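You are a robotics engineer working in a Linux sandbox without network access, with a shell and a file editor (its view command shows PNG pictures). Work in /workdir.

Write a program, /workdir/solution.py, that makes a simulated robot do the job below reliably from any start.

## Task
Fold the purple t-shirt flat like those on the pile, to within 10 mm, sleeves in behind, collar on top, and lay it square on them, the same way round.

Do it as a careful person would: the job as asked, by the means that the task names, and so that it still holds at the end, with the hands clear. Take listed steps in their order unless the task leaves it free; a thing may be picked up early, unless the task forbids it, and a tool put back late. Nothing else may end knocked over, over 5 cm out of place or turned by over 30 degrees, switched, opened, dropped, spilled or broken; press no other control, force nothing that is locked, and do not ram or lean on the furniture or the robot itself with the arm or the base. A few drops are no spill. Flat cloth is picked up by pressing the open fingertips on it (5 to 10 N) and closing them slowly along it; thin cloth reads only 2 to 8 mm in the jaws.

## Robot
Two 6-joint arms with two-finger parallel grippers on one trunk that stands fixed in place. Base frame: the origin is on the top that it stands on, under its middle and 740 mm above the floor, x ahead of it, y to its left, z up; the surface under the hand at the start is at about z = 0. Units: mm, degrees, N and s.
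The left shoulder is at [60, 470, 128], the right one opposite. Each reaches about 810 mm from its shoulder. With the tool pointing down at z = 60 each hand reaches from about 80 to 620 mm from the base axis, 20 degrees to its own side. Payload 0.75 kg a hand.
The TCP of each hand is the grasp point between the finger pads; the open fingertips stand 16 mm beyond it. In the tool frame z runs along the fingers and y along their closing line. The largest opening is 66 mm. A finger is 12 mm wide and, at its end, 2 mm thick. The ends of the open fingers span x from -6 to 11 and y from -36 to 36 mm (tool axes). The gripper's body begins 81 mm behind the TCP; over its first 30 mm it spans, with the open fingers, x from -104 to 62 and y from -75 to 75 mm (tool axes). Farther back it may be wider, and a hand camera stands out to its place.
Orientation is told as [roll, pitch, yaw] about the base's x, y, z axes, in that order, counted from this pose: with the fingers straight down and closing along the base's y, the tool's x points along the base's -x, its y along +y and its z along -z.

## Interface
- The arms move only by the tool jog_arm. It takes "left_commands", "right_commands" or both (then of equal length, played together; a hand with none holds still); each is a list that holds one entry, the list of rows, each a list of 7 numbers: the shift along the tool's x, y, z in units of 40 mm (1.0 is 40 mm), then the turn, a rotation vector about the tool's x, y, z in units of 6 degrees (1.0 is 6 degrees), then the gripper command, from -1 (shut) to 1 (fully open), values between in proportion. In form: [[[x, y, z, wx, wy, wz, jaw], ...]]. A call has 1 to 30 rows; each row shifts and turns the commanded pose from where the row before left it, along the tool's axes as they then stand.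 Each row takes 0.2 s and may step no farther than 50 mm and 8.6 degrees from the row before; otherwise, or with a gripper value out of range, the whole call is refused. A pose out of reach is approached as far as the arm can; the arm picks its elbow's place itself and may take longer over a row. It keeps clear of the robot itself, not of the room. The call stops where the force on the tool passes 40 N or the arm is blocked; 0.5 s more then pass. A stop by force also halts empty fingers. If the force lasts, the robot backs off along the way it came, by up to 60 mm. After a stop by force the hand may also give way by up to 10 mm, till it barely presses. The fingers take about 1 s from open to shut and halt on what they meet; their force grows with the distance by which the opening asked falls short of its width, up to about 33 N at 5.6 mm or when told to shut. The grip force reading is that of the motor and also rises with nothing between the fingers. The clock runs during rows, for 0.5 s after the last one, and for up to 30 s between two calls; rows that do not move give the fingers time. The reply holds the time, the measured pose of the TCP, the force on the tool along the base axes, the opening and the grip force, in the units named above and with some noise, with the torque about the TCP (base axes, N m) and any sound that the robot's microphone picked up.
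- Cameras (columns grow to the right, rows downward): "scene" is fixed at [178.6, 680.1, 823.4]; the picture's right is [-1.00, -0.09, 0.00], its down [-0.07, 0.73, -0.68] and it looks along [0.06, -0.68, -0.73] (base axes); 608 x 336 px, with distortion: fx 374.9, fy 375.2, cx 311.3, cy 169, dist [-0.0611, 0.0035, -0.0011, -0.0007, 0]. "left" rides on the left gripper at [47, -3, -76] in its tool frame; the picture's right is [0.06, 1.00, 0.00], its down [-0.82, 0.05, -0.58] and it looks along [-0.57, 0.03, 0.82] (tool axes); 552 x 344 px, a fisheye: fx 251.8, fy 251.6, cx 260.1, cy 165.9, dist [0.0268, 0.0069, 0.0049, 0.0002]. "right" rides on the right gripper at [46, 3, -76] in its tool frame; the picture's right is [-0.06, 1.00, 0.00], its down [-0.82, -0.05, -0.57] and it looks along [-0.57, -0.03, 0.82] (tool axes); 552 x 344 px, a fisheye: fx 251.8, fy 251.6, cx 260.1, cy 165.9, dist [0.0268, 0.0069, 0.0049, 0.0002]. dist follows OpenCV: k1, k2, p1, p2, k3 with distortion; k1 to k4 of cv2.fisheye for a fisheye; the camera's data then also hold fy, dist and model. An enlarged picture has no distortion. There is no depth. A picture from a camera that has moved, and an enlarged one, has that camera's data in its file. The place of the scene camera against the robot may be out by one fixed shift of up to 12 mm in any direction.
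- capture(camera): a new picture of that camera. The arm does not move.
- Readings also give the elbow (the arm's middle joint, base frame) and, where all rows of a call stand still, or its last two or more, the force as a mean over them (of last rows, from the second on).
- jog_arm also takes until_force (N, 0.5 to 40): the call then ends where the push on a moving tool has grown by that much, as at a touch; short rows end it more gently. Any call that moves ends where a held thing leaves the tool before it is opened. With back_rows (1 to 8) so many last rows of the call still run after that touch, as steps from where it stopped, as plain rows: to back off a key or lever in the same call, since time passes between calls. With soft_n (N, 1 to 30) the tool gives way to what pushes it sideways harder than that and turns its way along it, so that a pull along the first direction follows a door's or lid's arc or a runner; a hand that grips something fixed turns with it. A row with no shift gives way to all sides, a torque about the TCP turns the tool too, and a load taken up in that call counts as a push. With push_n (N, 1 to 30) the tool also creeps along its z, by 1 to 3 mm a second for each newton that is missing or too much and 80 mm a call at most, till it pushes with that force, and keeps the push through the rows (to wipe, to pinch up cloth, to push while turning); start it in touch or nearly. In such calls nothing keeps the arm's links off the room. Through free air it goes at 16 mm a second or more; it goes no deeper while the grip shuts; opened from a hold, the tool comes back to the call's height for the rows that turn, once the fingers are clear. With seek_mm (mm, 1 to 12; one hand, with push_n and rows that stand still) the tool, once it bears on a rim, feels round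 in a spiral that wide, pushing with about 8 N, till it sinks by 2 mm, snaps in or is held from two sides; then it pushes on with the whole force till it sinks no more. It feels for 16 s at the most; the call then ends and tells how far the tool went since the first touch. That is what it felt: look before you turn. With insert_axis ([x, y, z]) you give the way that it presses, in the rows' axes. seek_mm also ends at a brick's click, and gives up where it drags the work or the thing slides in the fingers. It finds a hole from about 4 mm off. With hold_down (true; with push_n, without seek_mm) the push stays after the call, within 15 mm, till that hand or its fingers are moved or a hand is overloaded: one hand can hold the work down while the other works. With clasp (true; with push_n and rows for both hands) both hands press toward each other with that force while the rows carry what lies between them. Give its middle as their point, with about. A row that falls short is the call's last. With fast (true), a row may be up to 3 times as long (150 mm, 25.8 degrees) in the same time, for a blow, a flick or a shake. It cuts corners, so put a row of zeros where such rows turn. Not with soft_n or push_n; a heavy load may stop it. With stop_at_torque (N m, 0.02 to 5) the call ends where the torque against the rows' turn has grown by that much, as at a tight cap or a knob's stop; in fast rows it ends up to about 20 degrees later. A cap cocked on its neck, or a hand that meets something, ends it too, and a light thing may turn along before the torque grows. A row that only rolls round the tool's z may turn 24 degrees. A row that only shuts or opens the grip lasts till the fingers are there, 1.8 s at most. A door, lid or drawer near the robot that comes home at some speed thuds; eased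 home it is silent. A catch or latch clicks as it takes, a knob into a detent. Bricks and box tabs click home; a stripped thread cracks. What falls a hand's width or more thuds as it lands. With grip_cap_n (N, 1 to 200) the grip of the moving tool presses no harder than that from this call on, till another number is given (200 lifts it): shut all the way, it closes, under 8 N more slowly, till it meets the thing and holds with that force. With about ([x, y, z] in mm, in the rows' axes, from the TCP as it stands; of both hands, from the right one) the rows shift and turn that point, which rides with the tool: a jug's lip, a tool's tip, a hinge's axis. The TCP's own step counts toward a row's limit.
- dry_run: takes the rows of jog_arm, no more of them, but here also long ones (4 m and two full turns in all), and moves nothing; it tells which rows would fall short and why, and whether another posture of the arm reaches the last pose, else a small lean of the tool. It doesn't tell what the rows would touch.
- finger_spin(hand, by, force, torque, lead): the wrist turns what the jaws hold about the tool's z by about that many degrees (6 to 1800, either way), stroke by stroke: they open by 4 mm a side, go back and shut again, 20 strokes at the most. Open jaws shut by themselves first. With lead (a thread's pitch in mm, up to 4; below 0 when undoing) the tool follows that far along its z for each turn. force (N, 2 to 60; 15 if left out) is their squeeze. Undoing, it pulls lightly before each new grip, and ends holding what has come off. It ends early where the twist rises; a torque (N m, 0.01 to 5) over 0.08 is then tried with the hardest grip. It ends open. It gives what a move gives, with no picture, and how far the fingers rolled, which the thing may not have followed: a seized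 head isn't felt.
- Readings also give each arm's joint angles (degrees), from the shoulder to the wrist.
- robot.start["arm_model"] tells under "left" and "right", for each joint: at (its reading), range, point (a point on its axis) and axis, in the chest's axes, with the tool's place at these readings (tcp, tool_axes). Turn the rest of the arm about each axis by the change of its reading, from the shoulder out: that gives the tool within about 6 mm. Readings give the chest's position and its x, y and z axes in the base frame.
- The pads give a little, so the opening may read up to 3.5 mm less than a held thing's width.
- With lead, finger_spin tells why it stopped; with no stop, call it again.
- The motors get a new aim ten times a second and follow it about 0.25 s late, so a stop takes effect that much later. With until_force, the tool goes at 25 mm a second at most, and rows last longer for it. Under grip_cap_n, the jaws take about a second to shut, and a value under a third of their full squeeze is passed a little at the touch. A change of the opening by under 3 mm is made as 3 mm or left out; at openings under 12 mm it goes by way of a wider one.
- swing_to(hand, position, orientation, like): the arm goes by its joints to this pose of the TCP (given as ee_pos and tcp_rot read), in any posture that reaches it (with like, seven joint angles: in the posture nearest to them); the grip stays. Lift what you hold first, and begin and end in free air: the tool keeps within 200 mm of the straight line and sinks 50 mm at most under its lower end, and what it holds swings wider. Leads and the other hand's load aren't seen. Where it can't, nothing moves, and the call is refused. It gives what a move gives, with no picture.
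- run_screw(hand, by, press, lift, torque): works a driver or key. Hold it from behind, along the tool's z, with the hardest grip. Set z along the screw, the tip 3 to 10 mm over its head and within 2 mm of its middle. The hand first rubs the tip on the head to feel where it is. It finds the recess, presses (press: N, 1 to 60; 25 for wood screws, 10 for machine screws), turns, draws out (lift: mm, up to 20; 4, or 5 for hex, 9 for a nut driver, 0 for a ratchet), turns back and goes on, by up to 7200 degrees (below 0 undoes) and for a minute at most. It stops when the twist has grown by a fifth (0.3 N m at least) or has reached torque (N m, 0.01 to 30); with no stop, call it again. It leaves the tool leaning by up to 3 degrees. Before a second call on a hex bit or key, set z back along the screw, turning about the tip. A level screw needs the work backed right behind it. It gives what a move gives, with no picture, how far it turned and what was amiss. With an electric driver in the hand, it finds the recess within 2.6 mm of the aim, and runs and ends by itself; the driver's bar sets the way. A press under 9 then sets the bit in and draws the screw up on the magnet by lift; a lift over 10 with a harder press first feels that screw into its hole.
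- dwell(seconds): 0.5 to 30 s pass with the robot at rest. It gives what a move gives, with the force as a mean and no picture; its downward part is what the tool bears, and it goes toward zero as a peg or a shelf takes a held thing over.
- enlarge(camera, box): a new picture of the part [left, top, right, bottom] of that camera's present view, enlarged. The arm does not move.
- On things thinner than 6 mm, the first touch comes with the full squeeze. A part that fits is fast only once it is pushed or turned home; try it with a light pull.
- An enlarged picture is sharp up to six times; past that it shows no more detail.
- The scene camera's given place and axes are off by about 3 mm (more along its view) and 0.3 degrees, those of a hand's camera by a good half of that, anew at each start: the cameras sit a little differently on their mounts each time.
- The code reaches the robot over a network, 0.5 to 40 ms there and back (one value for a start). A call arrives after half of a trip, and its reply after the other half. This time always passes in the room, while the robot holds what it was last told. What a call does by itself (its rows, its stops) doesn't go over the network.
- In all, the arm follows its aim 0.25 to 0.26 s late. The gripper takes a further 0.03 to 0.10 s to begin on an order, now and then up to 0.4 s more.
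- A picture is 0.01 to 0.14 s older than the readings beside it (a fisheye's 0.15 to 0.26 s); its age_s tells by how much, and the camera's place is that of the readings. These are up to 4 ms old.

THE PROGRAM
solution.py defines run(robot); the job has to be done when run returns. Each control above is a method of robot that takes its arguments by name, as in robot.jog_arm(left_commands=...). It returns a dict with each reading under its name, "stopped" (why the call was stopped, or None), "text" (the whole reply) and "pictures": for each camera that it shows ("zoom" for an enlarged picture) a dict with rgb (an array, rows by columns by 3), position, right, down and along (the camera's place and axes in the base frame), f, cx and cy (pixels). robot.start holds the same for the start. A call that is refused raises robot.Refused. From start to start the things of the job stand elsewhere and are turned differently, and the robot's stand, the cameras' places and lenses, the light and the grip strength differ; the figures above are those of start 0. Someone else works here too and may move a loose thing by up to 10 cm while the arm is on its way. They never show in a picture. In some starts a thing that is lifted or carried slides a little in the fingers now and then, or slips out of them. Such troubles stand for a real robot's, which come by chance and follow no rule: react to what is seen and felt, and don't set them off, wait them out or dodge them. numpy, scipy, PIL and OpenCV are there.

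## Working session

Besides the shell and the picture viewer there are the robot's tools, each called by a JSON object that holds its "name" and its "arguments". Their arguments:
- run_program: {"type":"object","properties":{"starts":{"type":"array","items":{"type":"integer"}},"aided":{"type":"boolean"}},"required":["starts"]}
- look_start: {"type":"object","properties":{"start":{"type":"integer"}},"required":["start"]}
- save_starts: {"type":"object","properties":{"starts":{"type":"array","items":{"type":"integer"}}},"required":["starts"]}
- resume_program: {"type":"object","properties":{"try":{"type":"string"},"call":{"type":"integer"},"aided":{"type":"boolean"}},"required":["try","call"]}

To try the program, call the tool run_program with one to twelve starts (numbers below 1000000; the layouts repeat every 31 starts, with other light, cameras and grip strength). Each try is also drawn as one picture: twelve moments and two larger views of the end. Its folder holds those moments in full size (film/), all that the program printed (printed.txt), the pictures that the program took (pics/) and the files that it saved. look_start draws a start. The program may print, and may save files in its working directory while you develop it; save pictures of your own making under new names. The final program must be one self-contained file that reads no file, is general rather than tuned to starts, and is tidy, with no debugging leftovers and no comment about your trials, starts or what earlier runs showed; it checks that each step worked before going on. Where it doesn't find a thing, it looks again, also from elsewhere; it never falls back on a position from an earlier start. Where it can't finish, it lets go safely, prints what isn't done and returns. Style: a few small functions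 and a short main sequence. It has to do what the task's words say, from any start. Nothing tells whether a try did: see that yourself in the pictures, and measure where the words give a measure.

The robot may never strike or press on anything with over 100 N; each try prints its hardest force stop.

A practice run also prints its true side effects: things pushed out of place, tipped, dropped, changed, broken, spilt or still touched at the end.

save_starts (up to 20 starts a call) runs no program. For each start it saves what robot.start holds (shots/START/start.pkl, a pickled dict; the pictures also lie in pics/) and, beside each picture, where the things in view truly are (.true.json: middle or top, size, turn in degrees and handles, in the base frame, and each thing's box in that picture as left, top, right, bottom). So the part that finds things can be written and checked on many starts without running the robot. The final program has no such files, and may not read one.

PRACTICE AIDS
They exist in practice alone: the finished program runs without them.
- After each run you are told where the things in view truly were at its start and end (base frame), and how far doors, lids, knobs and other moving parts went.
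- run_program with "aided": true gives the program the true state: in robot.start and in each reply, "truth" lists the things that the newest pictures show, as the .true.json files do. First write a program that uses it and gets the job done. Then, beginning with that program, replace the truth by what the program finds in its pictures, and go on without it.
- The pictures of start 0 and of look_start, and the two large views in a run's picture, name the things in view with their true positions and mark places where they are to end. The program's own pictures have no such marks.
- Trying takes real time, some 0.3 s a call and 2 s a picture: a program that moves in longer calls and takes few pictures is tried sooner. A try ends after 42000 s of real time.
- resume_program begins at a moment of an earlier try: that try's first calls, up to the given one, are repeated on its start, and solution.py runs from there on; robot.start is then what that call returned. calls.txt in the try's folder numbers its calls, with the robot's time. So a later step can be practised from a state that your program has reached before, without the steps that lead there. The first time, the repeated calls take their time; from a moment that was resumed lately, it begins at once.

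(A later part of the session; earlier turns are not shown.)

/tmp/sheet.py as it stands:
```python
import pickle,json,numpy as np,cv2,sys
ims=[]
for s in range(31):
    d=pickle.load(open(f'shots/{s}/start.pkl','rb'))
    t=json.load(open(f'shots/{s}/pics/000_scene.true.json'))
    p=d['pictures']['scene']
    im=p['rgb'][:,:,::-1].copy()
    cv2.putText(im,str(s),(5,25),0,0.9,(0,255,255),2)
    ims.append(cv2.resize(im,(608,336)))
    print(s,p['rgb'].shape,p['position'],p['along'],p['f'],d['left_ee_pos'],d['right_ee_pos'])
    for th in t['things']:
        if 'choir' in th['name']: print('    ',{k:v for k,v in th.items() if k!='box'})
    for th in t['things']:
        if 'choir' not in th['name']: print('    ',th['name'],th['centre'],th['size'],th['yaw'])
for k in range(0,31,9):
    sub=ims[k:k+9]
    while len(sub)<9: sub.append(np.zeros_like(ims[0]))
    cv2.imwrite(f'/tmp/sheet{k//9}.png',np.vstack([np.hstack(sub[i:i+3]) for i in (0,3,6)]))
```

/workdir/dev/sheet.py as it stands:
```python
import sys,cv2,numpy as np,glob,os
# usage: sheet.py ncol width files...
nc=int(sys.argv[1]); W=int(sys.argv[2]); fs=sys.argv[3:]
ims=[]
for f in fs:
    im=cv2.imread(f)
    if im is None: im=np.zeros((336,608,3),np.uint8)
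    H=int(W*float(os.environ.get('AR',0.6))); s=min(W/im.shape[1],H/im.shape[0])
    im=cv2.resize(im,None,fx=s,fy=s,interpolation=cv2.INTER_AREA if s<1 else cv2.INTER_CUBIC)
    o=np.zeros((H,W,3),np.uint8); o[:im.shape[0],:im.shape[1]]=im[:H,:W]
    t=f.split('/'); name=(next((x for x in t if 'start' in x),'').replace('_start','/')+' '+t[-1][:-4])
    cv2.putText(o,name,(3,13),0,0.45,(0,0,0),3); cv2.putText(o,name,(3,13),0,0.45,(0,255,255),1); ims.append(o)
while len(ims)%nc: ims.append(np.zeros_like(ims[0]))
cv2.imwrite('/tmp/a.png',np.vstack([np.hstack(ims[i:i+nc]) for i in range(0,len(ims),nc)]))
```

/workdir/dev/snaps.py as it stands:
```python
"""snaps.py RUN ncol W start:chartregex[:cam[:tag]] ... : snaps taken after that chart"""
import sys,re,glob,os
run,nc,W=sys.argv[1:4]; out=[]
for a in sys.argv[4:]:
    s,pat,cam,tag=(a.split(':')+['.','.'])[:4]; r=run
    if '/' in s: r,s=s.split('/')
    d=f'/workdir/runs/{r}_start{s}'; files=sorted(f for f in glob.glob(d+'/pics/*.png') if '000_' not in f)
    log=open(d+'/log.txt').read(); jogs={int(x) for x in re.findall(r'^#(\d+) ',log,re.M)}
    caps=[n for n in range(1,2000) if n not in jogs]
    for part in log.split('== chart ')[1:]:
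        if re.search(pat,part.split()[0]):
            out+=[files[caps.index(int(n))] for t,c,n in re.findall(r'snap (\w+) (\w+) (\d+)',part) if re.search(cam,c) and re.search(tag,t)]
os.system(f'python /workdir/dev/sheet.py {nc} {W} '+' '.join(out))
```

{"name": "run_program", "arguments": {"starts": [0,1,9,12,20,27,6,14,24,26,3,21], "aided": true}}

```text
start 0: the program ran to its end; ended at 616 s after 333 calls; force stops 0; side effects: none; picture: runs/017_start0/film.png
truly, at the start (base frame, mm): purple choir t-shirt middle [145.0, 159.0, 30.0], its own corners (two of the hem, then the upper outer ends) [[108.0, 162.0, 2.0], [103.0, 220.0, 2.0], [94.0, 180.0, 23.0], [178.0, 168.0, 1.0]], the middle of its top edge [162.0, 229.0, 3.0], 21% lying open; music book middle [557.0, -403.0, 24.0], turned -1.0 degrees; music book middle [558.0, -403.0, 8.0], turned -1.0 degrees; stock box middle [630.0, 500.0, 28.0], turned -95.0 degrees; folded purple t-shirt middle [180.0, -184.0, 52.0], turned -77.0 degrees; folded purple t-shirt middle [180.0, -181.0, 31.0], turned -76.0 degrees; folded purple t-shirt middle [187.0, -183.0, 10.0], turned -78.0 degrees; pencil middle [645.0, 680.0, 3.0], turned -60.0 degrees
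truly, at the end (base frame, mm): purple choir t-shirt middle [370.0, 223.0, 11.0], its own corners (two of the hem, then the upper outer ends) [[332.0, 235.0, 2.0], [450.0, 416.0, 4.0], [161.0, 284.0, 2.0], [408.0, 79.0, 16.0]], the middle of its top edge [306.0, 66.0, 2.0], 54% lying open; music book middle [557.0, -403.0, 24.0], turned -1.0 degrees; music book middle [558.0, -403.0, 8.0], turned -1.0 degrees; folded purple t-shirt middle [180.0, -184.0, 52.0], turned -77.0 degrees; folded purple t-shirt middle [179.0, -181.0, 31.0], turned -76.0 degrees

start 1: the program ran to its end; ended at 603 s after 332 calls; force stops 0; side effects: none; picture: runs/017_start1/film.png
truly, at the start (base frame, mm): purple choir t-shirt middle [141.0, 184.0, 30.0], its own corners (two of the hem, then the upper outer ends) [[106.0, 194.0, 2.0], [114.0, 253.0, 2.0], [96.0, 215.0, 23.0], [175.0, 185.0, 1.0]], the middle of its top edge [173.0, 249.0, 3.0], 21% lying open; music book middle [557.0, -403.0, 24.0], turned -1.0 degrees; music book middle [558.0, -403.0, 8.0], turned -1.0 degrees; folded purple t-shirt middle [259.0, -279.0, 52.0], turned -94.0 degrees; folded purple t-shirt middle [258.0, -281.0, 31.0], turned -92.0 degrees; folded purple t-shirt middle [263.0, -289.0, 10.0], turned -95.0 degrees
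truly, at the end (base frame, mm): purple choir t-shirt middle [241.0, -286.0, 77.0], its own corners (two of the hem, then the upper outer ends) [[348.0, -206.0, 69.0], [294.0, -336.0, 66.0], [282.0, -272.0, 79.0], [285.0, -301.0, 67.0]], the middle of its top edge [337.0, -318.0, 67.0], 29% lying open; folded purple t-shirt middle [259.0, -279.0, 52.0], turned -94.0 degrees; folded purple t-shirt middle [258.0, -281.0, 31.0], turned -92.0 degrees; folded purple t-shirt middle [263.0, -289.0, 10.0], turned -95.0 degrees; music book middle [557.0, -403.0, 24.0], turned -1.0 degrees; music book middle [558.0, -403.0, 8.0], turned -1.0 degrees; stock box middle [630.0, 500.0, 28.0], turned -95.0 degrees

start 9: the program ran to its end; ended at 577 s after 311 calls; force stops 0; side effects: none; picture: runs/017_start9/film.png
truly, at the start (base frame, mm): purple choir t-shirt middle [184.0, 132.0, 30.0], its own corners (two of the hem, then the upper outer ends) [[151.0, 149.0, 2.0], [169.0, 205.0, 2.0], [145.0, 171.0, 23.0], [218.0, 127.0, 1.0]], the middle of its top edge [226.0, 190.0, 3.0], 21% lying open; music book middle [557.0, -453.0, 24.0], turned -1.0 degrees; music book middle [558.0, -453.0, 8.0], turned -1.0 degrees; folded purple t-shirt middle [185.0, -191.0, 52.0], turned -74.0 degrees; folded purple t-shirt middle [184.0, -191.0, 31.0], turned -73.0 degrees; folded purple t-shirt middle [192.0, -192.0, 10.0], turned -75.0 degrees
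truly, at the end (base frame, mm): purple choir t-shirt middle [329.0, 335.0, 14.0], its own corners (two of the hem, then the upper outer ends) [[380.0, 310.0, 19.0], [357.0, 589.0, 13.0], [333.0, 279.0, 1.0], [407.0, 126.0, 7.0]], the middle of its top edge [282.0, 246.0, 9.0], 47% lying open; music book middle [557.0, -453.0, 24.0], turned -1.0 degrees; music book middle [558.0, -453.0, 8.0], turned -1.0 degrees; folded purple t-shirt middle [185.0, -191.0, 52.0], turned -74.0 degrees; folded purple t-shirt middle [184.0, -191.0, 31.0], turned -73.0 degrees; folded purple t-shirt middle [192.0, -192.0, 10.0], turned -75.0 degrees

start 12: the program ran to its end; ended at 650 s after 358 calls; force stops 0; side effects: none; picture: runs/017_start12/film.png
truly, at the start (base frame, mm): purple choir t-shirt middle [107.0, 166.0, 30.0], its own corners (two of the hem, then the upper outer ends) [[80.0, 190.0, 2.0], [111.0, 240.0, 2.0], [79.0, 213.0, 23.0], [139.0, 153.0, 1.0]], the middle of its top edge [163.0, 211.0, 3.0], 21% lying open; music book middle [557.0, -403.0, 24.0], turned -1.0 degrees; music book middle [558.0, -403.0, 8.0], turned -1.0 degrees; folded purple t-shirt middle [257.0, -259.0, 52.0], turned -67.0 degrees; folded purple t-shirt middle [256.0, -263.0, 31.0], turned -66.0 degrees; folded purple t-shirt middle [264.0, -264.0, 10.0], turned -69.0 degrees; stock box middle [630.0, 500.0, 28.0], turned -95.0 degrees
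truly, at the end (base frame, mm): purple choir t-shirt middle [358.0, 176.0, 8.0], its own corners (two of the hem, then the upper outer ends) [[313.0, 227.0, 2.0], [464.0, 388.0, 12.0], [165.0, 288.0, 2.0], [455.0, -71.0, 14.0]], the middle of its top edge [246.0, 49.0, 2.0], 62% lying open; folded purple t-shirt middle [257.0, -259.0, 52.0], turned -67.0 degrees; folded purple t-shirt middle [256.0, -263.0, 31.0], turned -66.0 degrees; folded purple t-shirt middle [264.0, -264.0, 10.0], turned -69.0 degrees; music book middle [557.0, -403.0, 24.0], turned -1.0 degrees; music book middle [558.0, -403.0, 8.0], turned -1.0 degrees

start 20: the program ran to its end; ended at 439 s after 235 calls; force stops 0; side effects: none; picture: runs/017_start20/film.png
truly, at the start (base frame, mm): purple choir t-shirt middle [210.0, 163.0, 30.0], its own corners (two of the hem, then the upper outer ends) [[174.0, 170.0, 2.0], [176.0, 229.0, 2.0], [162.0, 190.0, 23.0], [244.0, 168.0, 1.0]], the middle of its top edge [235.0, 231.0, 3.0], 21% lying open; music book middle [557.0, -353.0, 24.0], turned -1.0 degrees; music book middle [558.0, -353.0, 8.0], turned -1.0 degrees; folded purple t-shirt middle [186.0, -159.0, 52.0], turned -82.0 degrees; folded purple t-shirt middle [186.0, -154.0, 31.0], turned -81.0 degrees; folded purple t-shirt middle [193.0, -159.0, 10.0], turned -83.0 degrees
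truly, at the end (base frame, mm): purple choir t-shirt middle [369.0, 357.0, 16.0], its own corners (two of the hem, then the upper outer ends) [[387.0, 267.0, 41.0], [482.0, 159.0, 10.0], [308.0, 195.0, 4.0], [316.0, 555.0, 29.0]], the middle of its top edge [283.0, 373.0, 2.0], 40% lying open; music book middle [557.0, -353.0, 24.0], turned -1.0 degrees; music book middle [558.0, -353.0, 8.0], turned -1.0 degrees; folded purple t-shirt middle [186.0, -159.0, 52.0], turned -82.0 degrees

start 27: the program ran to its end; ended at 415 s after 226 calls; force stops 0; side effects: none; picture: runs/017_start27/film.png
truly, at the start (base frame, mm): purple choir t-shirt middle [181.0, 65.0, 30.0], its own corners (two of the hem, then the upper outer ends) [[151.0, 86.0, 2.0], [177.0, 139.0, 2.0], [148.0, 109.0, 23.0], [214.0, 56.0, 1.0]], the middle of its top edge [232.0, 117.0, 3.0], 21% lying open; music book middle [557.0, -503.0, 24.0], turned -1.0 degrees; music book middle [558.0, -503.0, 8.0], turned -1.0 degrees; folded purple t-shirt middle [205.0, -221.0, 52.0], turned -72.0 degrees; folded purple t-shirt middle [204.0, -221.0, 31.0], turned -71.0 degrees; folded purple t-shirt middle [212.0, -223.0, 10.0], turned -74.0 degrees; stock box middle [630.0, 400.0, 28.0], turned -95.0 degrees
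truly, at the end (base frame, mm): purple choir t-shirt middle [356.0, 174.0, 7.0], its own corners (two of the hem, then the upper outer ends) [[299.0, 209.0, 2.0], [436.0, 425.0, 6.0], [144.0, 262.0, 3.0], [437.0, -59.0, 21.0]], the middle of its top edge [257.0, 32.0, 2.0], 64% lying open; music book middle [557.0, -503.0, 24.0], turned -1.0 degrees; folded purple t-shirt middle [205.0, -221.0, 52.0], turned -72.0 degrees; music book middle [558.0, -503.0, 8.0], turned -1.0 degrees; folded purple t-shirt middle [204.0, -221.0, 31.0], turned -71.0 degrees; folded purple t-shirt middle [212.0, -223.0, 10.0], turned -74.0 degrees

start 6: the program ran to its end; ended at 570 s after 310 calls; force stops 0; side effects: none; picture: runs/017_start6/film.png
truly, at the start (base frame, mm): purple choir t-shirt middle [191.0, 147.0, 30.0], its own corners (two of the hem, then the upper outer ends) [[156.0, 157.0, 2.0], [163.0, 216.0, 2.0], [146.0, 177.0, 23.0], [225.0, 149.0, 1.0]], the middle of its top edge [222.0, 212.0, 3.0], 21% lying open; music book middle [557.0, -403.0, 24.0], turned -1.0 degrees; music book middle [558.0, -403.0, 8.0], turned -1.0 degrees; folded purple t-shirt middle [226.0, -258.0, 52.0], turned -105.0 degrees; folded purple t-shirt middle [224.0, -262.0, 31.0], turned -104.0 degrees; folded purple t-shirt middle [228.0, -267.0, 10.0], turned -107.0 degrees
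truly, at the end (base frame, mm): purple choir t-shirt middle [371.0, 222.0, 9.0], its own corners (two of the hem, then the upper outer ends) [[466.0, 423.0, 29.0], [288.0, 256.0, 12.0], [541.0, 98.0, 3.0], [163.0, 286.0, 2.0]], the middle of its top edge [308.0, 66.0, 2.0], 55% lying open; folded purple t-shirt middle [226.0, -257.0, 52.0], turned -105.0 degrees; folded purple t-shirt middle [224.0, -262.0, 31.0], turned -104.0 degrees; folded purple t-shirt middle [228.0, -267.0, 10.0], turned -107.0 degrees; music book middle [557.0, -403.0, 24.0], turned -1.0 degrees; music book middle [558.0, -403.0, 8.0], turned -1.0 degrees

start 14: the program ran to its end; ended at 539 s after 300 calls; force stops 0; side effects: none; picture: runs/017_start14/film.png
truly, at the start (base frame, mm): purple choir t-shirt middle [158.0, 104.0, 30.0], its own corners (two of the hem, then the upper outer ends) [[126.0, 122.0, 2.0], [146.0, 177.0, 2.0], [120.0, 144.0, 23.0], [191.0, 98.0, 1.0]], the middle of its top edge [203.0, 160.0, 3.0], 21% lying open; music book middle [507.0, -453.0, 24.0], turned -1.0 degrees; music book middle [508.0, -453.0, 8.0], turned -1.0 degrees; folded purple t-shirt middle [127.0, -220.0, 52.0], turned -65.0 degrees; stock box middle [580.0, 450.0, 28.0], turned -95.0 degrees; folded purple t-shirt middle [126.0, -226.0, 31.0], turned -64.0 degrees; folded purple t-shirt middle [134.0, -227.0, 10.0], turned -67.0 degrees
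truly, at the end (base frame, mm): purple choir t-shirt middle [304.0, 172.0, 4.0], its own corners (two of the hem, then the upper outer ends) [[564.0, 222.0, 7.0], [451.0, -63.0, 12.0], [126.0, -10.0, 8.0], [268.0, 388.0, 1.0]], the middle of its top edge [122.0, 251.0, 2.0], 93% lying open; music book middle [507.0, -453.0, 24.0], turned -1.0 degrees; music book middle [508.0, -453.0, 8.0], turned -1.0 degrees; folded purple t-shirt middle [127.0, -220.0, 52.0], turned -65.0 degrees; folded purple t-shirt middle [126.0, -226.0, 31.0], turned -64.0 degrees; folded purple t-shirt middle [134.0, -227.0, 10.0], turned -67.0 degrees

start 24: the program ran to its end; ended at 468 s after 231 calls; force stops 0; side effects: none; picture: runs/017_start24/film.png
truly, at the start (base frame, mm): purple choir t-shirt middle [117.0, 142.0, 30.0], its own corners (two of the hem, then the upper outer ends) [[82.0, 153.0, 2.0], [90.0, 211.0, 2.0], [72.0, 173.0, 23.0], [151.0, 142.0, 1.0]], the middle of its top edge [149.0, 206.0, 3.0], 21% lying open; music book middle [557.0, -403.0, 24.0], turned -1.0 degrees; music book middle [558.0, -403.0, 8.0], turned -1.0 degrees; folded purple t-shirt middle [111.0, -255.0, 52.0], turned -93.0 degrees; stock box middle [630.0, 500.0, 28.0], turned -95.0 degrees; folded purple t-shirt middle [109.0, -257.0, 31.0], turned -91.0 degrees; folded purple t-shirt middle [115.0, -264.0, 10.0], turned -94.0 degrees
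truly, at the end (base frame, mm): purple choir t-shirt middle [396.0, 103.0, 12.0], its own corners (two of the hem, then the upper outer ends) [[265.0, 209.0, 2.0], [412.0, 369.0, 7.0], [335.0, 109.0, 11.0], [375.0, -72.0, 1.0]], the middle of its top edge [447.0, -41.0, 12.0], 43% lying open; folded purple t-shirt middle [111.0, -255.0, 52.0], turned -93.0 degrees; music book middle [557.0, -403.0, 24.0], turned -1.0 degrees; folded purple t-shirt middle [109.0, -257.0, 31.0], turned -91.0 degrees; music book middle [558.0, -403.0, 8.0], turned -1.0 degrees; folded purple t-shirt middle [115.0, -264.0, 10.0], turned -94.0 degrees

start 26: the program ran to its end; ended at 410 s after 203 calls; force stops 0; side effects: none; picture: runs/017_start26/film.png
truly, at the start (base frame, mm): purple choir t-shirt middle [203.0, 141.0, 30.0], its own corners (two of the hem, then the upper outer ends) [[166.0, 146.0, 2.0], [164.0, 204.0, 2.0], [153.0, 164.0, 23.0], [236.0, 148.0, 1.0]], the middle of its top edge [223.0, 211.0, 3.0], 21% lying open; music book middle [557.0, -403.0, 24.0], turned -1.0 degrees; music book middle [558.0, -403.0, 8.0], turned -1.0 degrees; folded purple t-shirt middle [226.0, -190.0, 52.0], turned -109.0 degrees; stock box middle [630.0, 500.0, 28.0], turned -95.0 degrees; folded purple t-shirt middle [223.0, -191.0, 31.0], turned -108.0 degrees; folded purple t-shirt middle [227.0, -197.0, 10.0], turned -110.0 degrees; pencil middle [645.0, 680.0, 3.0], turned -60.0 degrees
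truly, at the end (base frame, mm): purple choir t-shirt middle [331.0, 386.0, 17.0], its own corners (two of the hem, then the upper outer ends) [[318.0, 586.0, 36.0], [291.0, 568.0, 28.0], [310.0, 274.0, 17.0], [252.0, 264.0, 4.0]], the middle of its top edge [359.0, 223.0, 2.0], 32% lying open; music book middle [557.0, -403.0, 24.0], turned -1.0 degrees; folded purple t-shirt middle [226.0, -190.0, 52.0], turned -109.0 degrees; music book middle [558.0, -403.0, 8.0], turned -1.0 degrees; folded purple t-shirt middle [223.0, -191.0, 31.0], turned -108.0 degrees; folded purple t-shirt middle [227.0, -197.0, 10.0], turned -110.0 degrees

start 3: the program ran to its end; ended at 545 s after 294 calls; force stops 0; side effects: none; picture: runs/017_start3/film.png
truly, at the start (base frame, mm): purple choir t-shirt middle [233.0, 113.0, 30.0], its own corners (two of the hem, then the upper outer ends) [[197.0, 119.0, 2.0], [197.0, 177.0, 2.0], [184.0, 138.0, 23.0], [267.0, 118.0, 1.0]], the middle of its top edge [256.0, 181.0, 3.0], 21% lying open; music book middle [557.0, -453.0, 24.0], turned -1.0 degrees; music book middle [558.0, -453.0, 8.0], turned -1.0 degrees; folded purple t-shirt middle [240.0, -258.0, 52.0], turned -122.0 degrees; folded purple t-shirt middle [236.0, -254.0, 31.0], turned -121.0 degrees; folded purple t-shirt middle [238.0, -262.0, 10.0], turned -124.0 degrees; stock box middle [630.0, 450.0, 28.0], turned -95.0 degrees; pencil middle [645.0, 630.0, 3.0], turned -60.0 degrees
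truly, at the end (base frame, mm): purple choir t-shirt middle [357.0, 120.0, 5.0], its own corners (two of the hem, then the upper outer ends) [[287.0, 105.0, 19.0], [441.0, -131.0, 15.0], [146.0, 34.0, 9.0], [498.0, 354.0, 7.0]], the middle of its top edge [258.0, 264.0, 2.0], 69% lying open; folded purple t-shirt middle [240.0, -258.0, 52.0], turned -122.0 degrees; folded purple t-shirt middle [236.0, -254.0, 31.0], turned -121.0 degrees; folded purple t-shirt middle [238.0, -262.0, 10.0], turned -124.0 degrees; music book middle [557.0, -453.0, 24.0], turned -1.0 degrees; music book middle [558.0, -453.0, 8.0], turned -1.0 degrees

start 21: the program ran to its end; ended at 627 s after 349 calls; force stops 0; side effects: none; picture: runs/017_start21/film.png
truly, at the start (base frame, mm): purple choir t-shirt middle [146.0, 87.0, 30.0], its own corners (two of the hem, then the upper outer ends) [[109.0, 84.0, 2.0], [95.0, 141.0, 2.0], [92.0, 99.0, 23.0], [177.0, 101.0, 1.0]], the middle of its top edge [151.0, 159.0, 3.0], 21% lying open; music book middle [507.0, -453.0, 24.0], turned -1.0 degrees; music book middle [508.0, -453.0, 8.0], turned -1.0 degrees; folded purple t-shirt middle [75.0, -206.0, 52.0], turned -86.0 degrees; stock box middle [580.0, 450.0, 28.0], turned -95.0 degrees
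truly, at the end (base frame, mm): purple choir t-shirt middle [351.0, 224.0, 8.0], its own corners (two of the hem, then the upper outer ends) [[291.0, 184.0, 2.0], [497.0, 8.0, 8.0], [167.0, 83.0, 6.0], [418.0, 323.0, 37.0]], the middle of its top edge [230.0, 335.0, 2.0], 57% lying open; music book middle [507.0, -453.0, 24.0], turned -1.0 degrees; music book middle [508.0, -453.0, 8.0], turned -1.0 degrees; stock box middle [580.0, 450.0, 28.0], turned -95.0 degrees
```

```bash
cd /workdir; for s in 0 1 9 12 20 27 6 14 24 26 3 21; do echo "== $s: $(ls runs/017_start$s | grep '^c[0-9]' | sed 's/.pkl//; s/^c//' | tr '\n' ' ' | sed 's/01_pile 02_heap//')"; grep -E "TROUBLE|thick|JUDGE|^\{'su|Error|^package" runs/017_start$s/log.txt | grep -v "time cap" | sed "s/'//g; s/Frame.*)) //" | cut -c1-150; done
```

```text
== 0:  03_loosen 04_rope 05_corners 06_shoulders 07_smooth 08_shoulders 09_smooth 10_sleeve 11_corner 12_sleeve 13_corner 14_half 15_pile 16_end 17_heap 18_loosen 19_rope 20_corners 
{su: (140, 170), sleeve: 86, sv: 295, corner: 54, hem: 412, ctop: 1, clean: 28, margin: 34, peek: True}
package [167.1 214.7] -69.66522411730504 72.5782235191304
JUDGE size [181.3 224.6] off [1.1 2.1] print [[16.0, 26.0, 37.0], [22.0, 22.0, 31.0], [15.0, 29.0, 35.0]]
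{su: (165, 135), sleeve: 86, sv: 295, corner: 64, hem: 412, ctop: 0.75, clean: 45, margin: 50, peek: False}
== 1:  03_loosen 04_rope 05_corners 06_shoulders 07_smooth 08_shoulders 09_smooth 10_shoulders 11_smooth 12_sleeve 13_corner 14_sleeve 15_corner 16_half 17_pile 18_end 
{su: (165, 135), sleeve: 86, sv: 295, corner: 64, hem: 412, ctop: 1, clean: 28, margin: 34, peek: False}
package [183.3 210.8] -91.96180395868772 89.96127445006607
JUDGE size [197.7 216.9] off [  7.3 -10.8] print [[21.0, 10.0, 22.0], [21.0, 12.0, 23.0], [14.0, 9.0, 28.0]]
TROUBLE 3 the pinch caught nothing
{su: (140, 170), sleeve: 86, sv: 275, corner: 54, hem: 412, ctop: 0.75, clean: 45, margin: 34, peek: True}
TROUBLE 3 the shirt is not in view
{su: (165, 135), sleeve: 86, sv: 275, corner: 64, hem: 412, ctop: 1, clean: 28, margin: 50, peek: False}
TROUBLE 3 the shirt is not in view
{su: (140, 170), sleeve: 86, sv: 295, corner: 54, hem: 412, ctop: 1, clean: 28, margin: 50, peek: False}
TROUBLE 3 the shirt is not in view
{su: (165, 135), sleeve: 86, sv: 295, corner: 64, hem: 412, ctop: 0.75, clean: 45, margin: 50, peek: True}
TROUBLE 3 the shirt is not in view
== 9:  03_loosen 04_rope 05_corners 06_shoulders 07_smooth 08_shoulders 09_smooth 10_sleeve 11_corner 12_sleeve 13_corner 14_half 15_pile 16_end 17_heap 18_loosen 19_rope 20_loosen 
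{su: (140, 170), sleeve: 86, sv: 275, corner: 54, hem: 412, ctop: 1, clean: 28, margin: 34, peek: False}
package [165.8 216. ] -71.69043472185754 78.98806819112492
JUDGE size [176.7 217.6] off [-8.4 -1.7] print False
{su: (165, 135), sleeve: 86, sv: 275, corner: 64, hem: 412, ctop: 0.75, clean: 45, margin: 34, peek: False}
== 12:  03_loosen 04_rope 05_corners 06_shoulders 07_smooth 08_shoulders 09_smooth 10_shoulders 11_smooth 12_sleeve 13_corner 14_sleeve 15_corner 16_half 17_pile 18_end 19_heap 20_loosen 21_rope 22_corners 
{su: (165, 135), sleeve: 86, sv: 275, corner: 64, hem: 412, ctop: 1, clean: 28, margin: 50, peek: True}
package [176.7 207.8] -88.51651258591308 86.77769111967734
JUDGE size [182.3 212. ] off [ 0.2 -4. ] print [[13.0, 26.0, 40.0], [9.0, 14.0, 25.0], [5.0, 13.0, 27.0]]
{su: (140, 170), sleeve: 86, sv: 295, corner: 54, hem: 412, ctop: 1, clean: 28, margin: 34, peek: False}
== 20:  03_loosen 04_rope 05_loosen 06_rope 07_corners 08_rope 09_loosen 10_rope 11_loosen 12_rope 13_loosen 14_rope 15_corners 16_shoulders 17_rope 18_loosen 
{su: (140, 170), sleeve: 86, sv: 295, corner: 54, hem: 412, ctop: 0.75, clean: 45, margin: 50, peek: False}
== 27:  03_loosen 04_rope 05_corners 06_rope 07_loosen 08_rope 09_corners 10_rope 11_corners 12_loosen 13_rope 14_corners 
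{su: (165, 135), sleeve: 86, sv: 295, corner: 64, hem: 412, ctop: 0.75, clean: 45, margin: 50, peek: False}
== 6:  03_loosen 04_rope 05_corners 06_shoulders 07_smooth 08_sleeve 09_corner 10_sleeve 11_corner 12_half 13_pile 14_end 15_heap 16_loosen 17_rope 18_loosen 19_rope 20_corners 
{su: (140, 170), sleeve: 86, sv: 275, corner: 54, hem: 412, ctop: 0.75, clean: 45, margin: 34, peek: True}
package [169.8 220.6] -69.52496986259109 85.08354439642963
JUDGE size [210.7 214. ] off [-5.5  3.6] print [[30.0, 27.0, 30.0], [19.0, 32.0, 36.0], [14.0, 30.0, 33.0]]
{su: (165, 135), sleeve: 86, sv: 275, corner: 64, hem: 412, ctop: 1, clean: 28, margin: 50, peek: False}
== 14:  03_loosen 04_rope 05_corners 06_rope 07_corners 08_hem 09_shoulders 10_smooth 11_shoulders 12_smooth 13_shoulders 14_smooth 15_rope 16_corners 17_shoulders 18_smooth 
{su: (165, 135), sleeve: 86, sv: 275, corner: 64, hem: 412, ctop: 0.75, clean: 45, margin: 34, peek: False}
== 24:  03_loosen 04_rope 05_loosen 06_rope 07_loosen 08_rope 09_loosen 10_rope 11_corners 12_loosen 13_rope 14_loosen 15_rope 16_loosen 17_rope 18_corners 
{su: (140, 170), sleeve: 86, sv: 295, corner: 54, hem: 412, ctop: 1, clean: 28, margin: 34, peek: False}
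== 26:  03_loosen 04_rope 05_corners 06_rope 07_loosen 08_rope 09_corners 10_rope 11_loosen 12_rope 13_loosen 14_rope 15_loosen 
{su: (165, 135), sleeve: 86, sv: 295, corner: 64, hem: 412, ctop: 1, clean: 28, margin: 50, peek: True}
== 3:  03_loosen 04_rope 05_corners 06_shoulders 07_smooth 08_shoulders 09_smooth 10_sleeve 11_corner 12_sleeve 13_corner 14_half 15_pile 16_heap 17_loosen 18_rope 19_loosen 20_rope 21_corners 
{su: (140, 170), sleeve: 86, sv: 275, corner: 54, hem: 412, ctop: 1, clean: 28, margin: 50, peek: False}
package [173.6 223.3] -73.10780876498059 76.94129304334717
TROUBLE 3 the cloth is out of reach
{su: (165, 135), sleeve: 86, sv: 275, corner: 64, hem: 412, ctop: 0.75, clean: 45, margin: 50, peek: True}
== 21:  03_loosen 04_rope 05_corners 06_shoulders 07_smooth 08_shoulders 09_smooth 10_sleeve 11_corner 12_sleeve 13_corner 14_heap 15_loosen 16_rope 17_loosen 18_rope 19_corners 20_shoulders 21_smooth 22_rope 23_corners 
{su: (165, 135), sleeve: 86, sv: 275, corner: 64, hem: 412, ctop: 1, clean: 28, margin: 50, peek: False}
The cloth is thick here: a pose was out of reach
TROUBLE 3 the cloth is out of reach
{su: (140, 170), sleeve: 86, sv: 295, corner: 54, hem: 412, ctop: 1, clean: 28, margin: 50, peek: False}
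```

```bash
cd /workdir/dev; ROW=1 NOL=1 python charts.py 017 0.42 9 60,570,-60,420 '0:09_sm|sleeve|_corner$|half' '1:11_sm|sleeve|_corner$|half' '9:09_sm|sleeve|_corner$|half' '12:11_sm|sleeve|_corner$|half' '6:07_sm|sleeve|_corner$|half' '3:09_sm|sleeve|_corner$|half' '21:09_sm|sleeve|_corner$|half'; python - <<'E'
import cv2; im=cv2.imread('/tmp/a.png'); cv2.imwrite('/tmp/b.png',im[:,:im.shape[1]*6//9])
E
PILE=1 NOL=1 NOG=1 python charts.py 017 1.05 5 c160 0:end 1:end 9:end 12:end 6:end; cp /tmp/a.png /tmp/c.png; python snaps.py 017 5 352 0:end::side 1:end::side 9:end::side 12:end::side 6:end::side; python - <<'E'
import cv2,numpy as np; a=cv2.imread('/tmp/c.png'); b=cv2.imread('/tmp/a.png'); w=max(a.shape[1],b.shape[1]); p=lambda i:np.pad(i,((0,0),(0,w-i.shape[1]),(0,0))); cv2.imwrite('/tmp/a.png',np.vstack([p(a),p(b)]))
E
```

```text
(no output)
```

View /tmp/b.png

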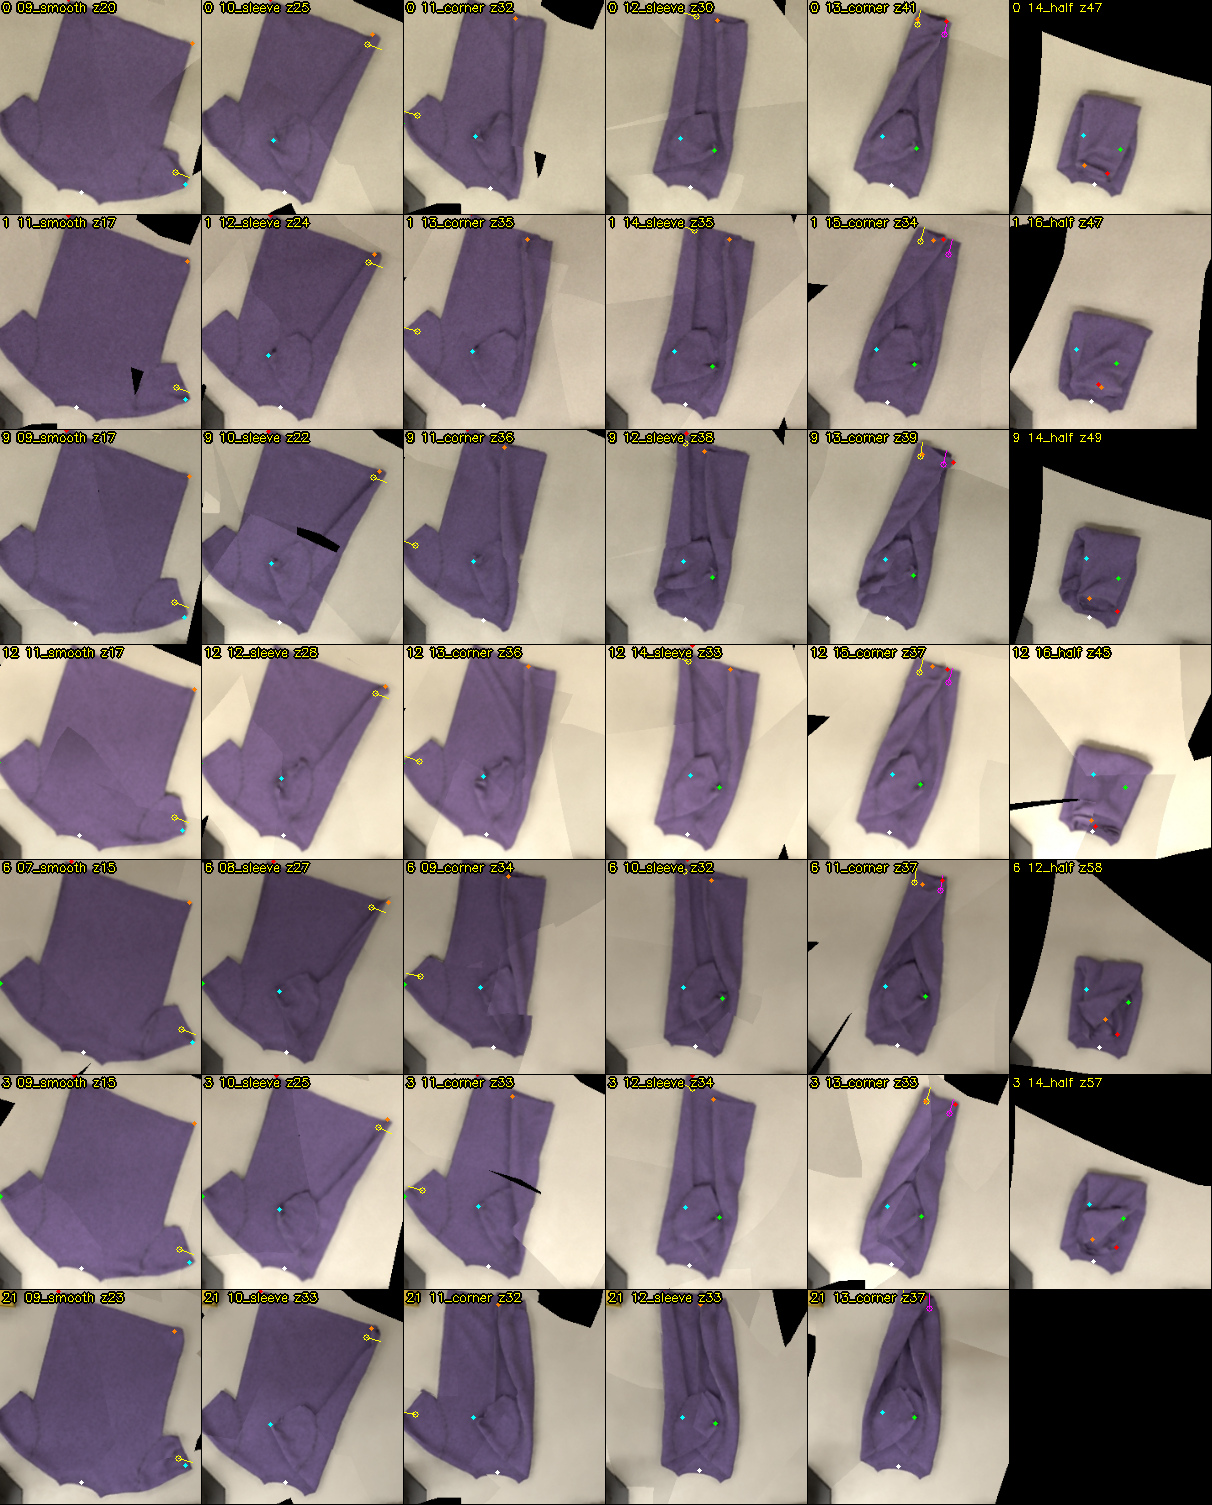

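View /tmp/a.png

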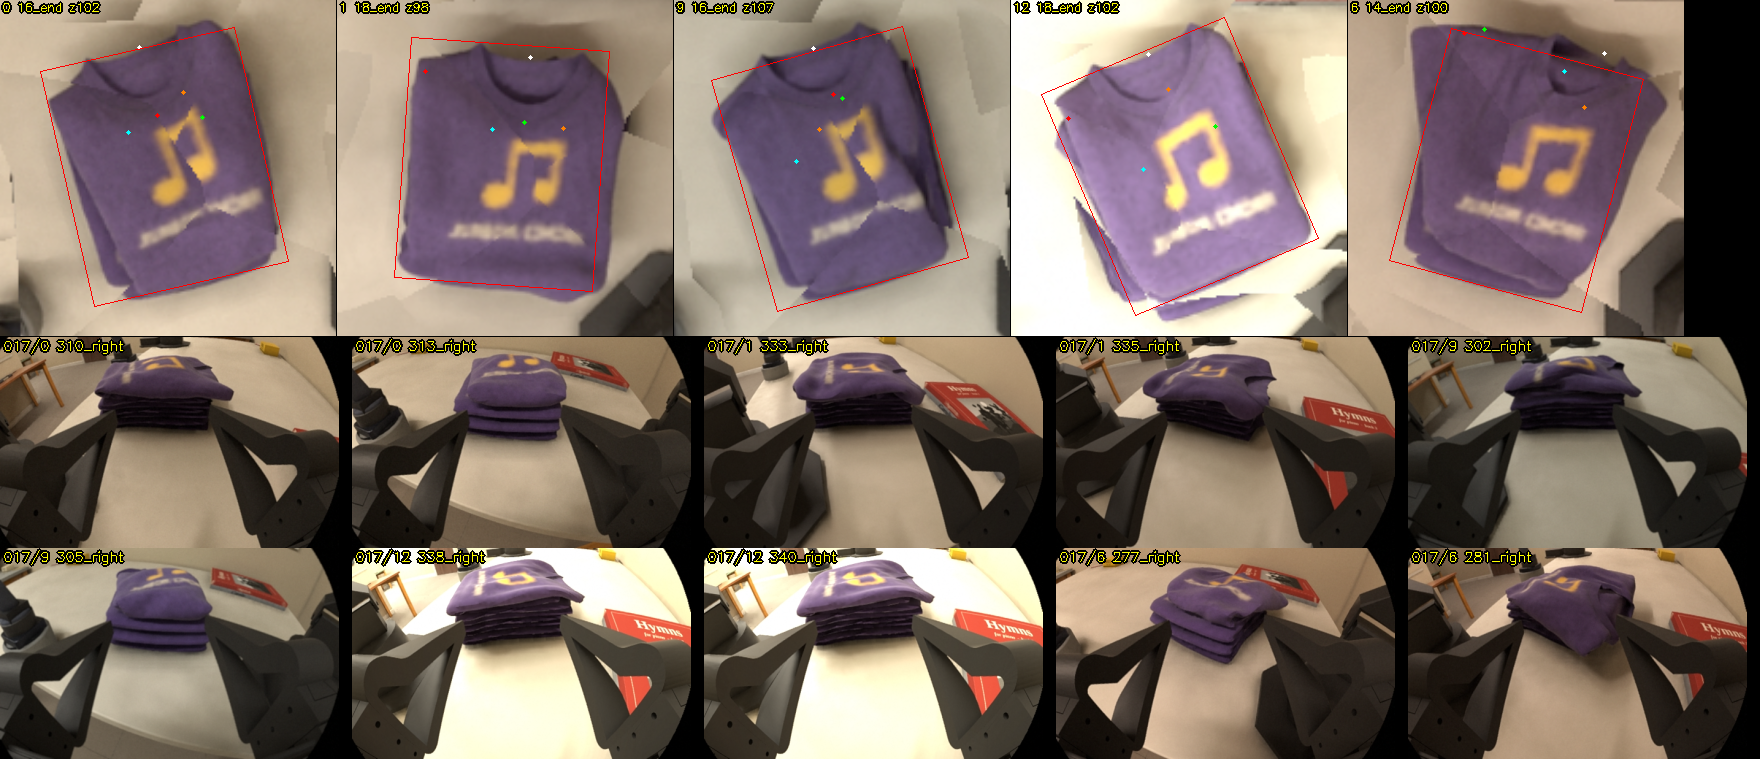

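```bash
cd /workdir/dev; ROW=1 NOL=1 python charts.py 017 0.2 16 60,620,-100,480 '20:loosen|rope|corners|shoulders' '27:loosen|rope|corners|shoulders' '24:loosen|rope|corners|shoulders' '26:loosen|rope|corners|shoulders' '14:loosen|rope|corners|shoulders|hem|smooth' '21:1[4-9]|2[0-9]' '3:1[6-9]|2[0-9]' '6:1[5-9]|2[0-9]' '9:1[7-9]|2[0-9]'; cd ../runs;  grep -h "^bench" 017_start{20,27,24,26,14}/log.txt | sed 's/array//g; s/np.float64//g'| cut -c1-150; grep -A1 -E "== chart .*(smooth)" 017_start14/log.txt | grep ^shirt | cut -c1-150
```

```text
bench Frame(origin=([505.,  95.]), angle=160) Frame(origin=([445., 180.]), angle=180) 26.247595147580284
bench Frame(origin=([505.,  95.]), angle=160) Frame(origin=([445., 145.]), angle=180) -18.969802206132186
bench Frame(origin=([505.,  95.]), angle=160) Frame(origin=([445., 145.]), angle=180) -20
bench Frame(origin=([505.,  95.]), angle=160) Frame(origin=([445., 145.]), angle=180) -20
bench Frame(origin=([505.,  95.]), angle=160) Frame(origin=([445., 145.]), angle=180) -20
shirt 2 [509.9  98.5] angle 161 shear -1 area 141936.0 neck 1.00 sh 1.00 1.00 hem 1.00 sides 1.00 1.00 all 0.87 sleeves 1.00 0.09 False
shirt 2 [504.4  97.8] angle 162 shear -1 area 141692.0 neck 1.00 sh 1.00 1.00 hem 0.98 sides 1.00 1.00 all 0.86 sleeves 0.94 0.18 False
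shirt 2 [504.1  88.9] angle 159 shear -1 area 144856.0 neck 1.00 sh 1.00 1.00 hem 0.98 sides 1.00 1.00 all 0.87 sleeves 1.00 0.12 False
shirt 2 [500.9  75.5] angle 156 shear -3 area 140012.0 neck 0.93 sh 1.00 1.00 hem 0.94 sides 1.00 1.00 all 0.88 sleeves 1.00 0.26 False
```

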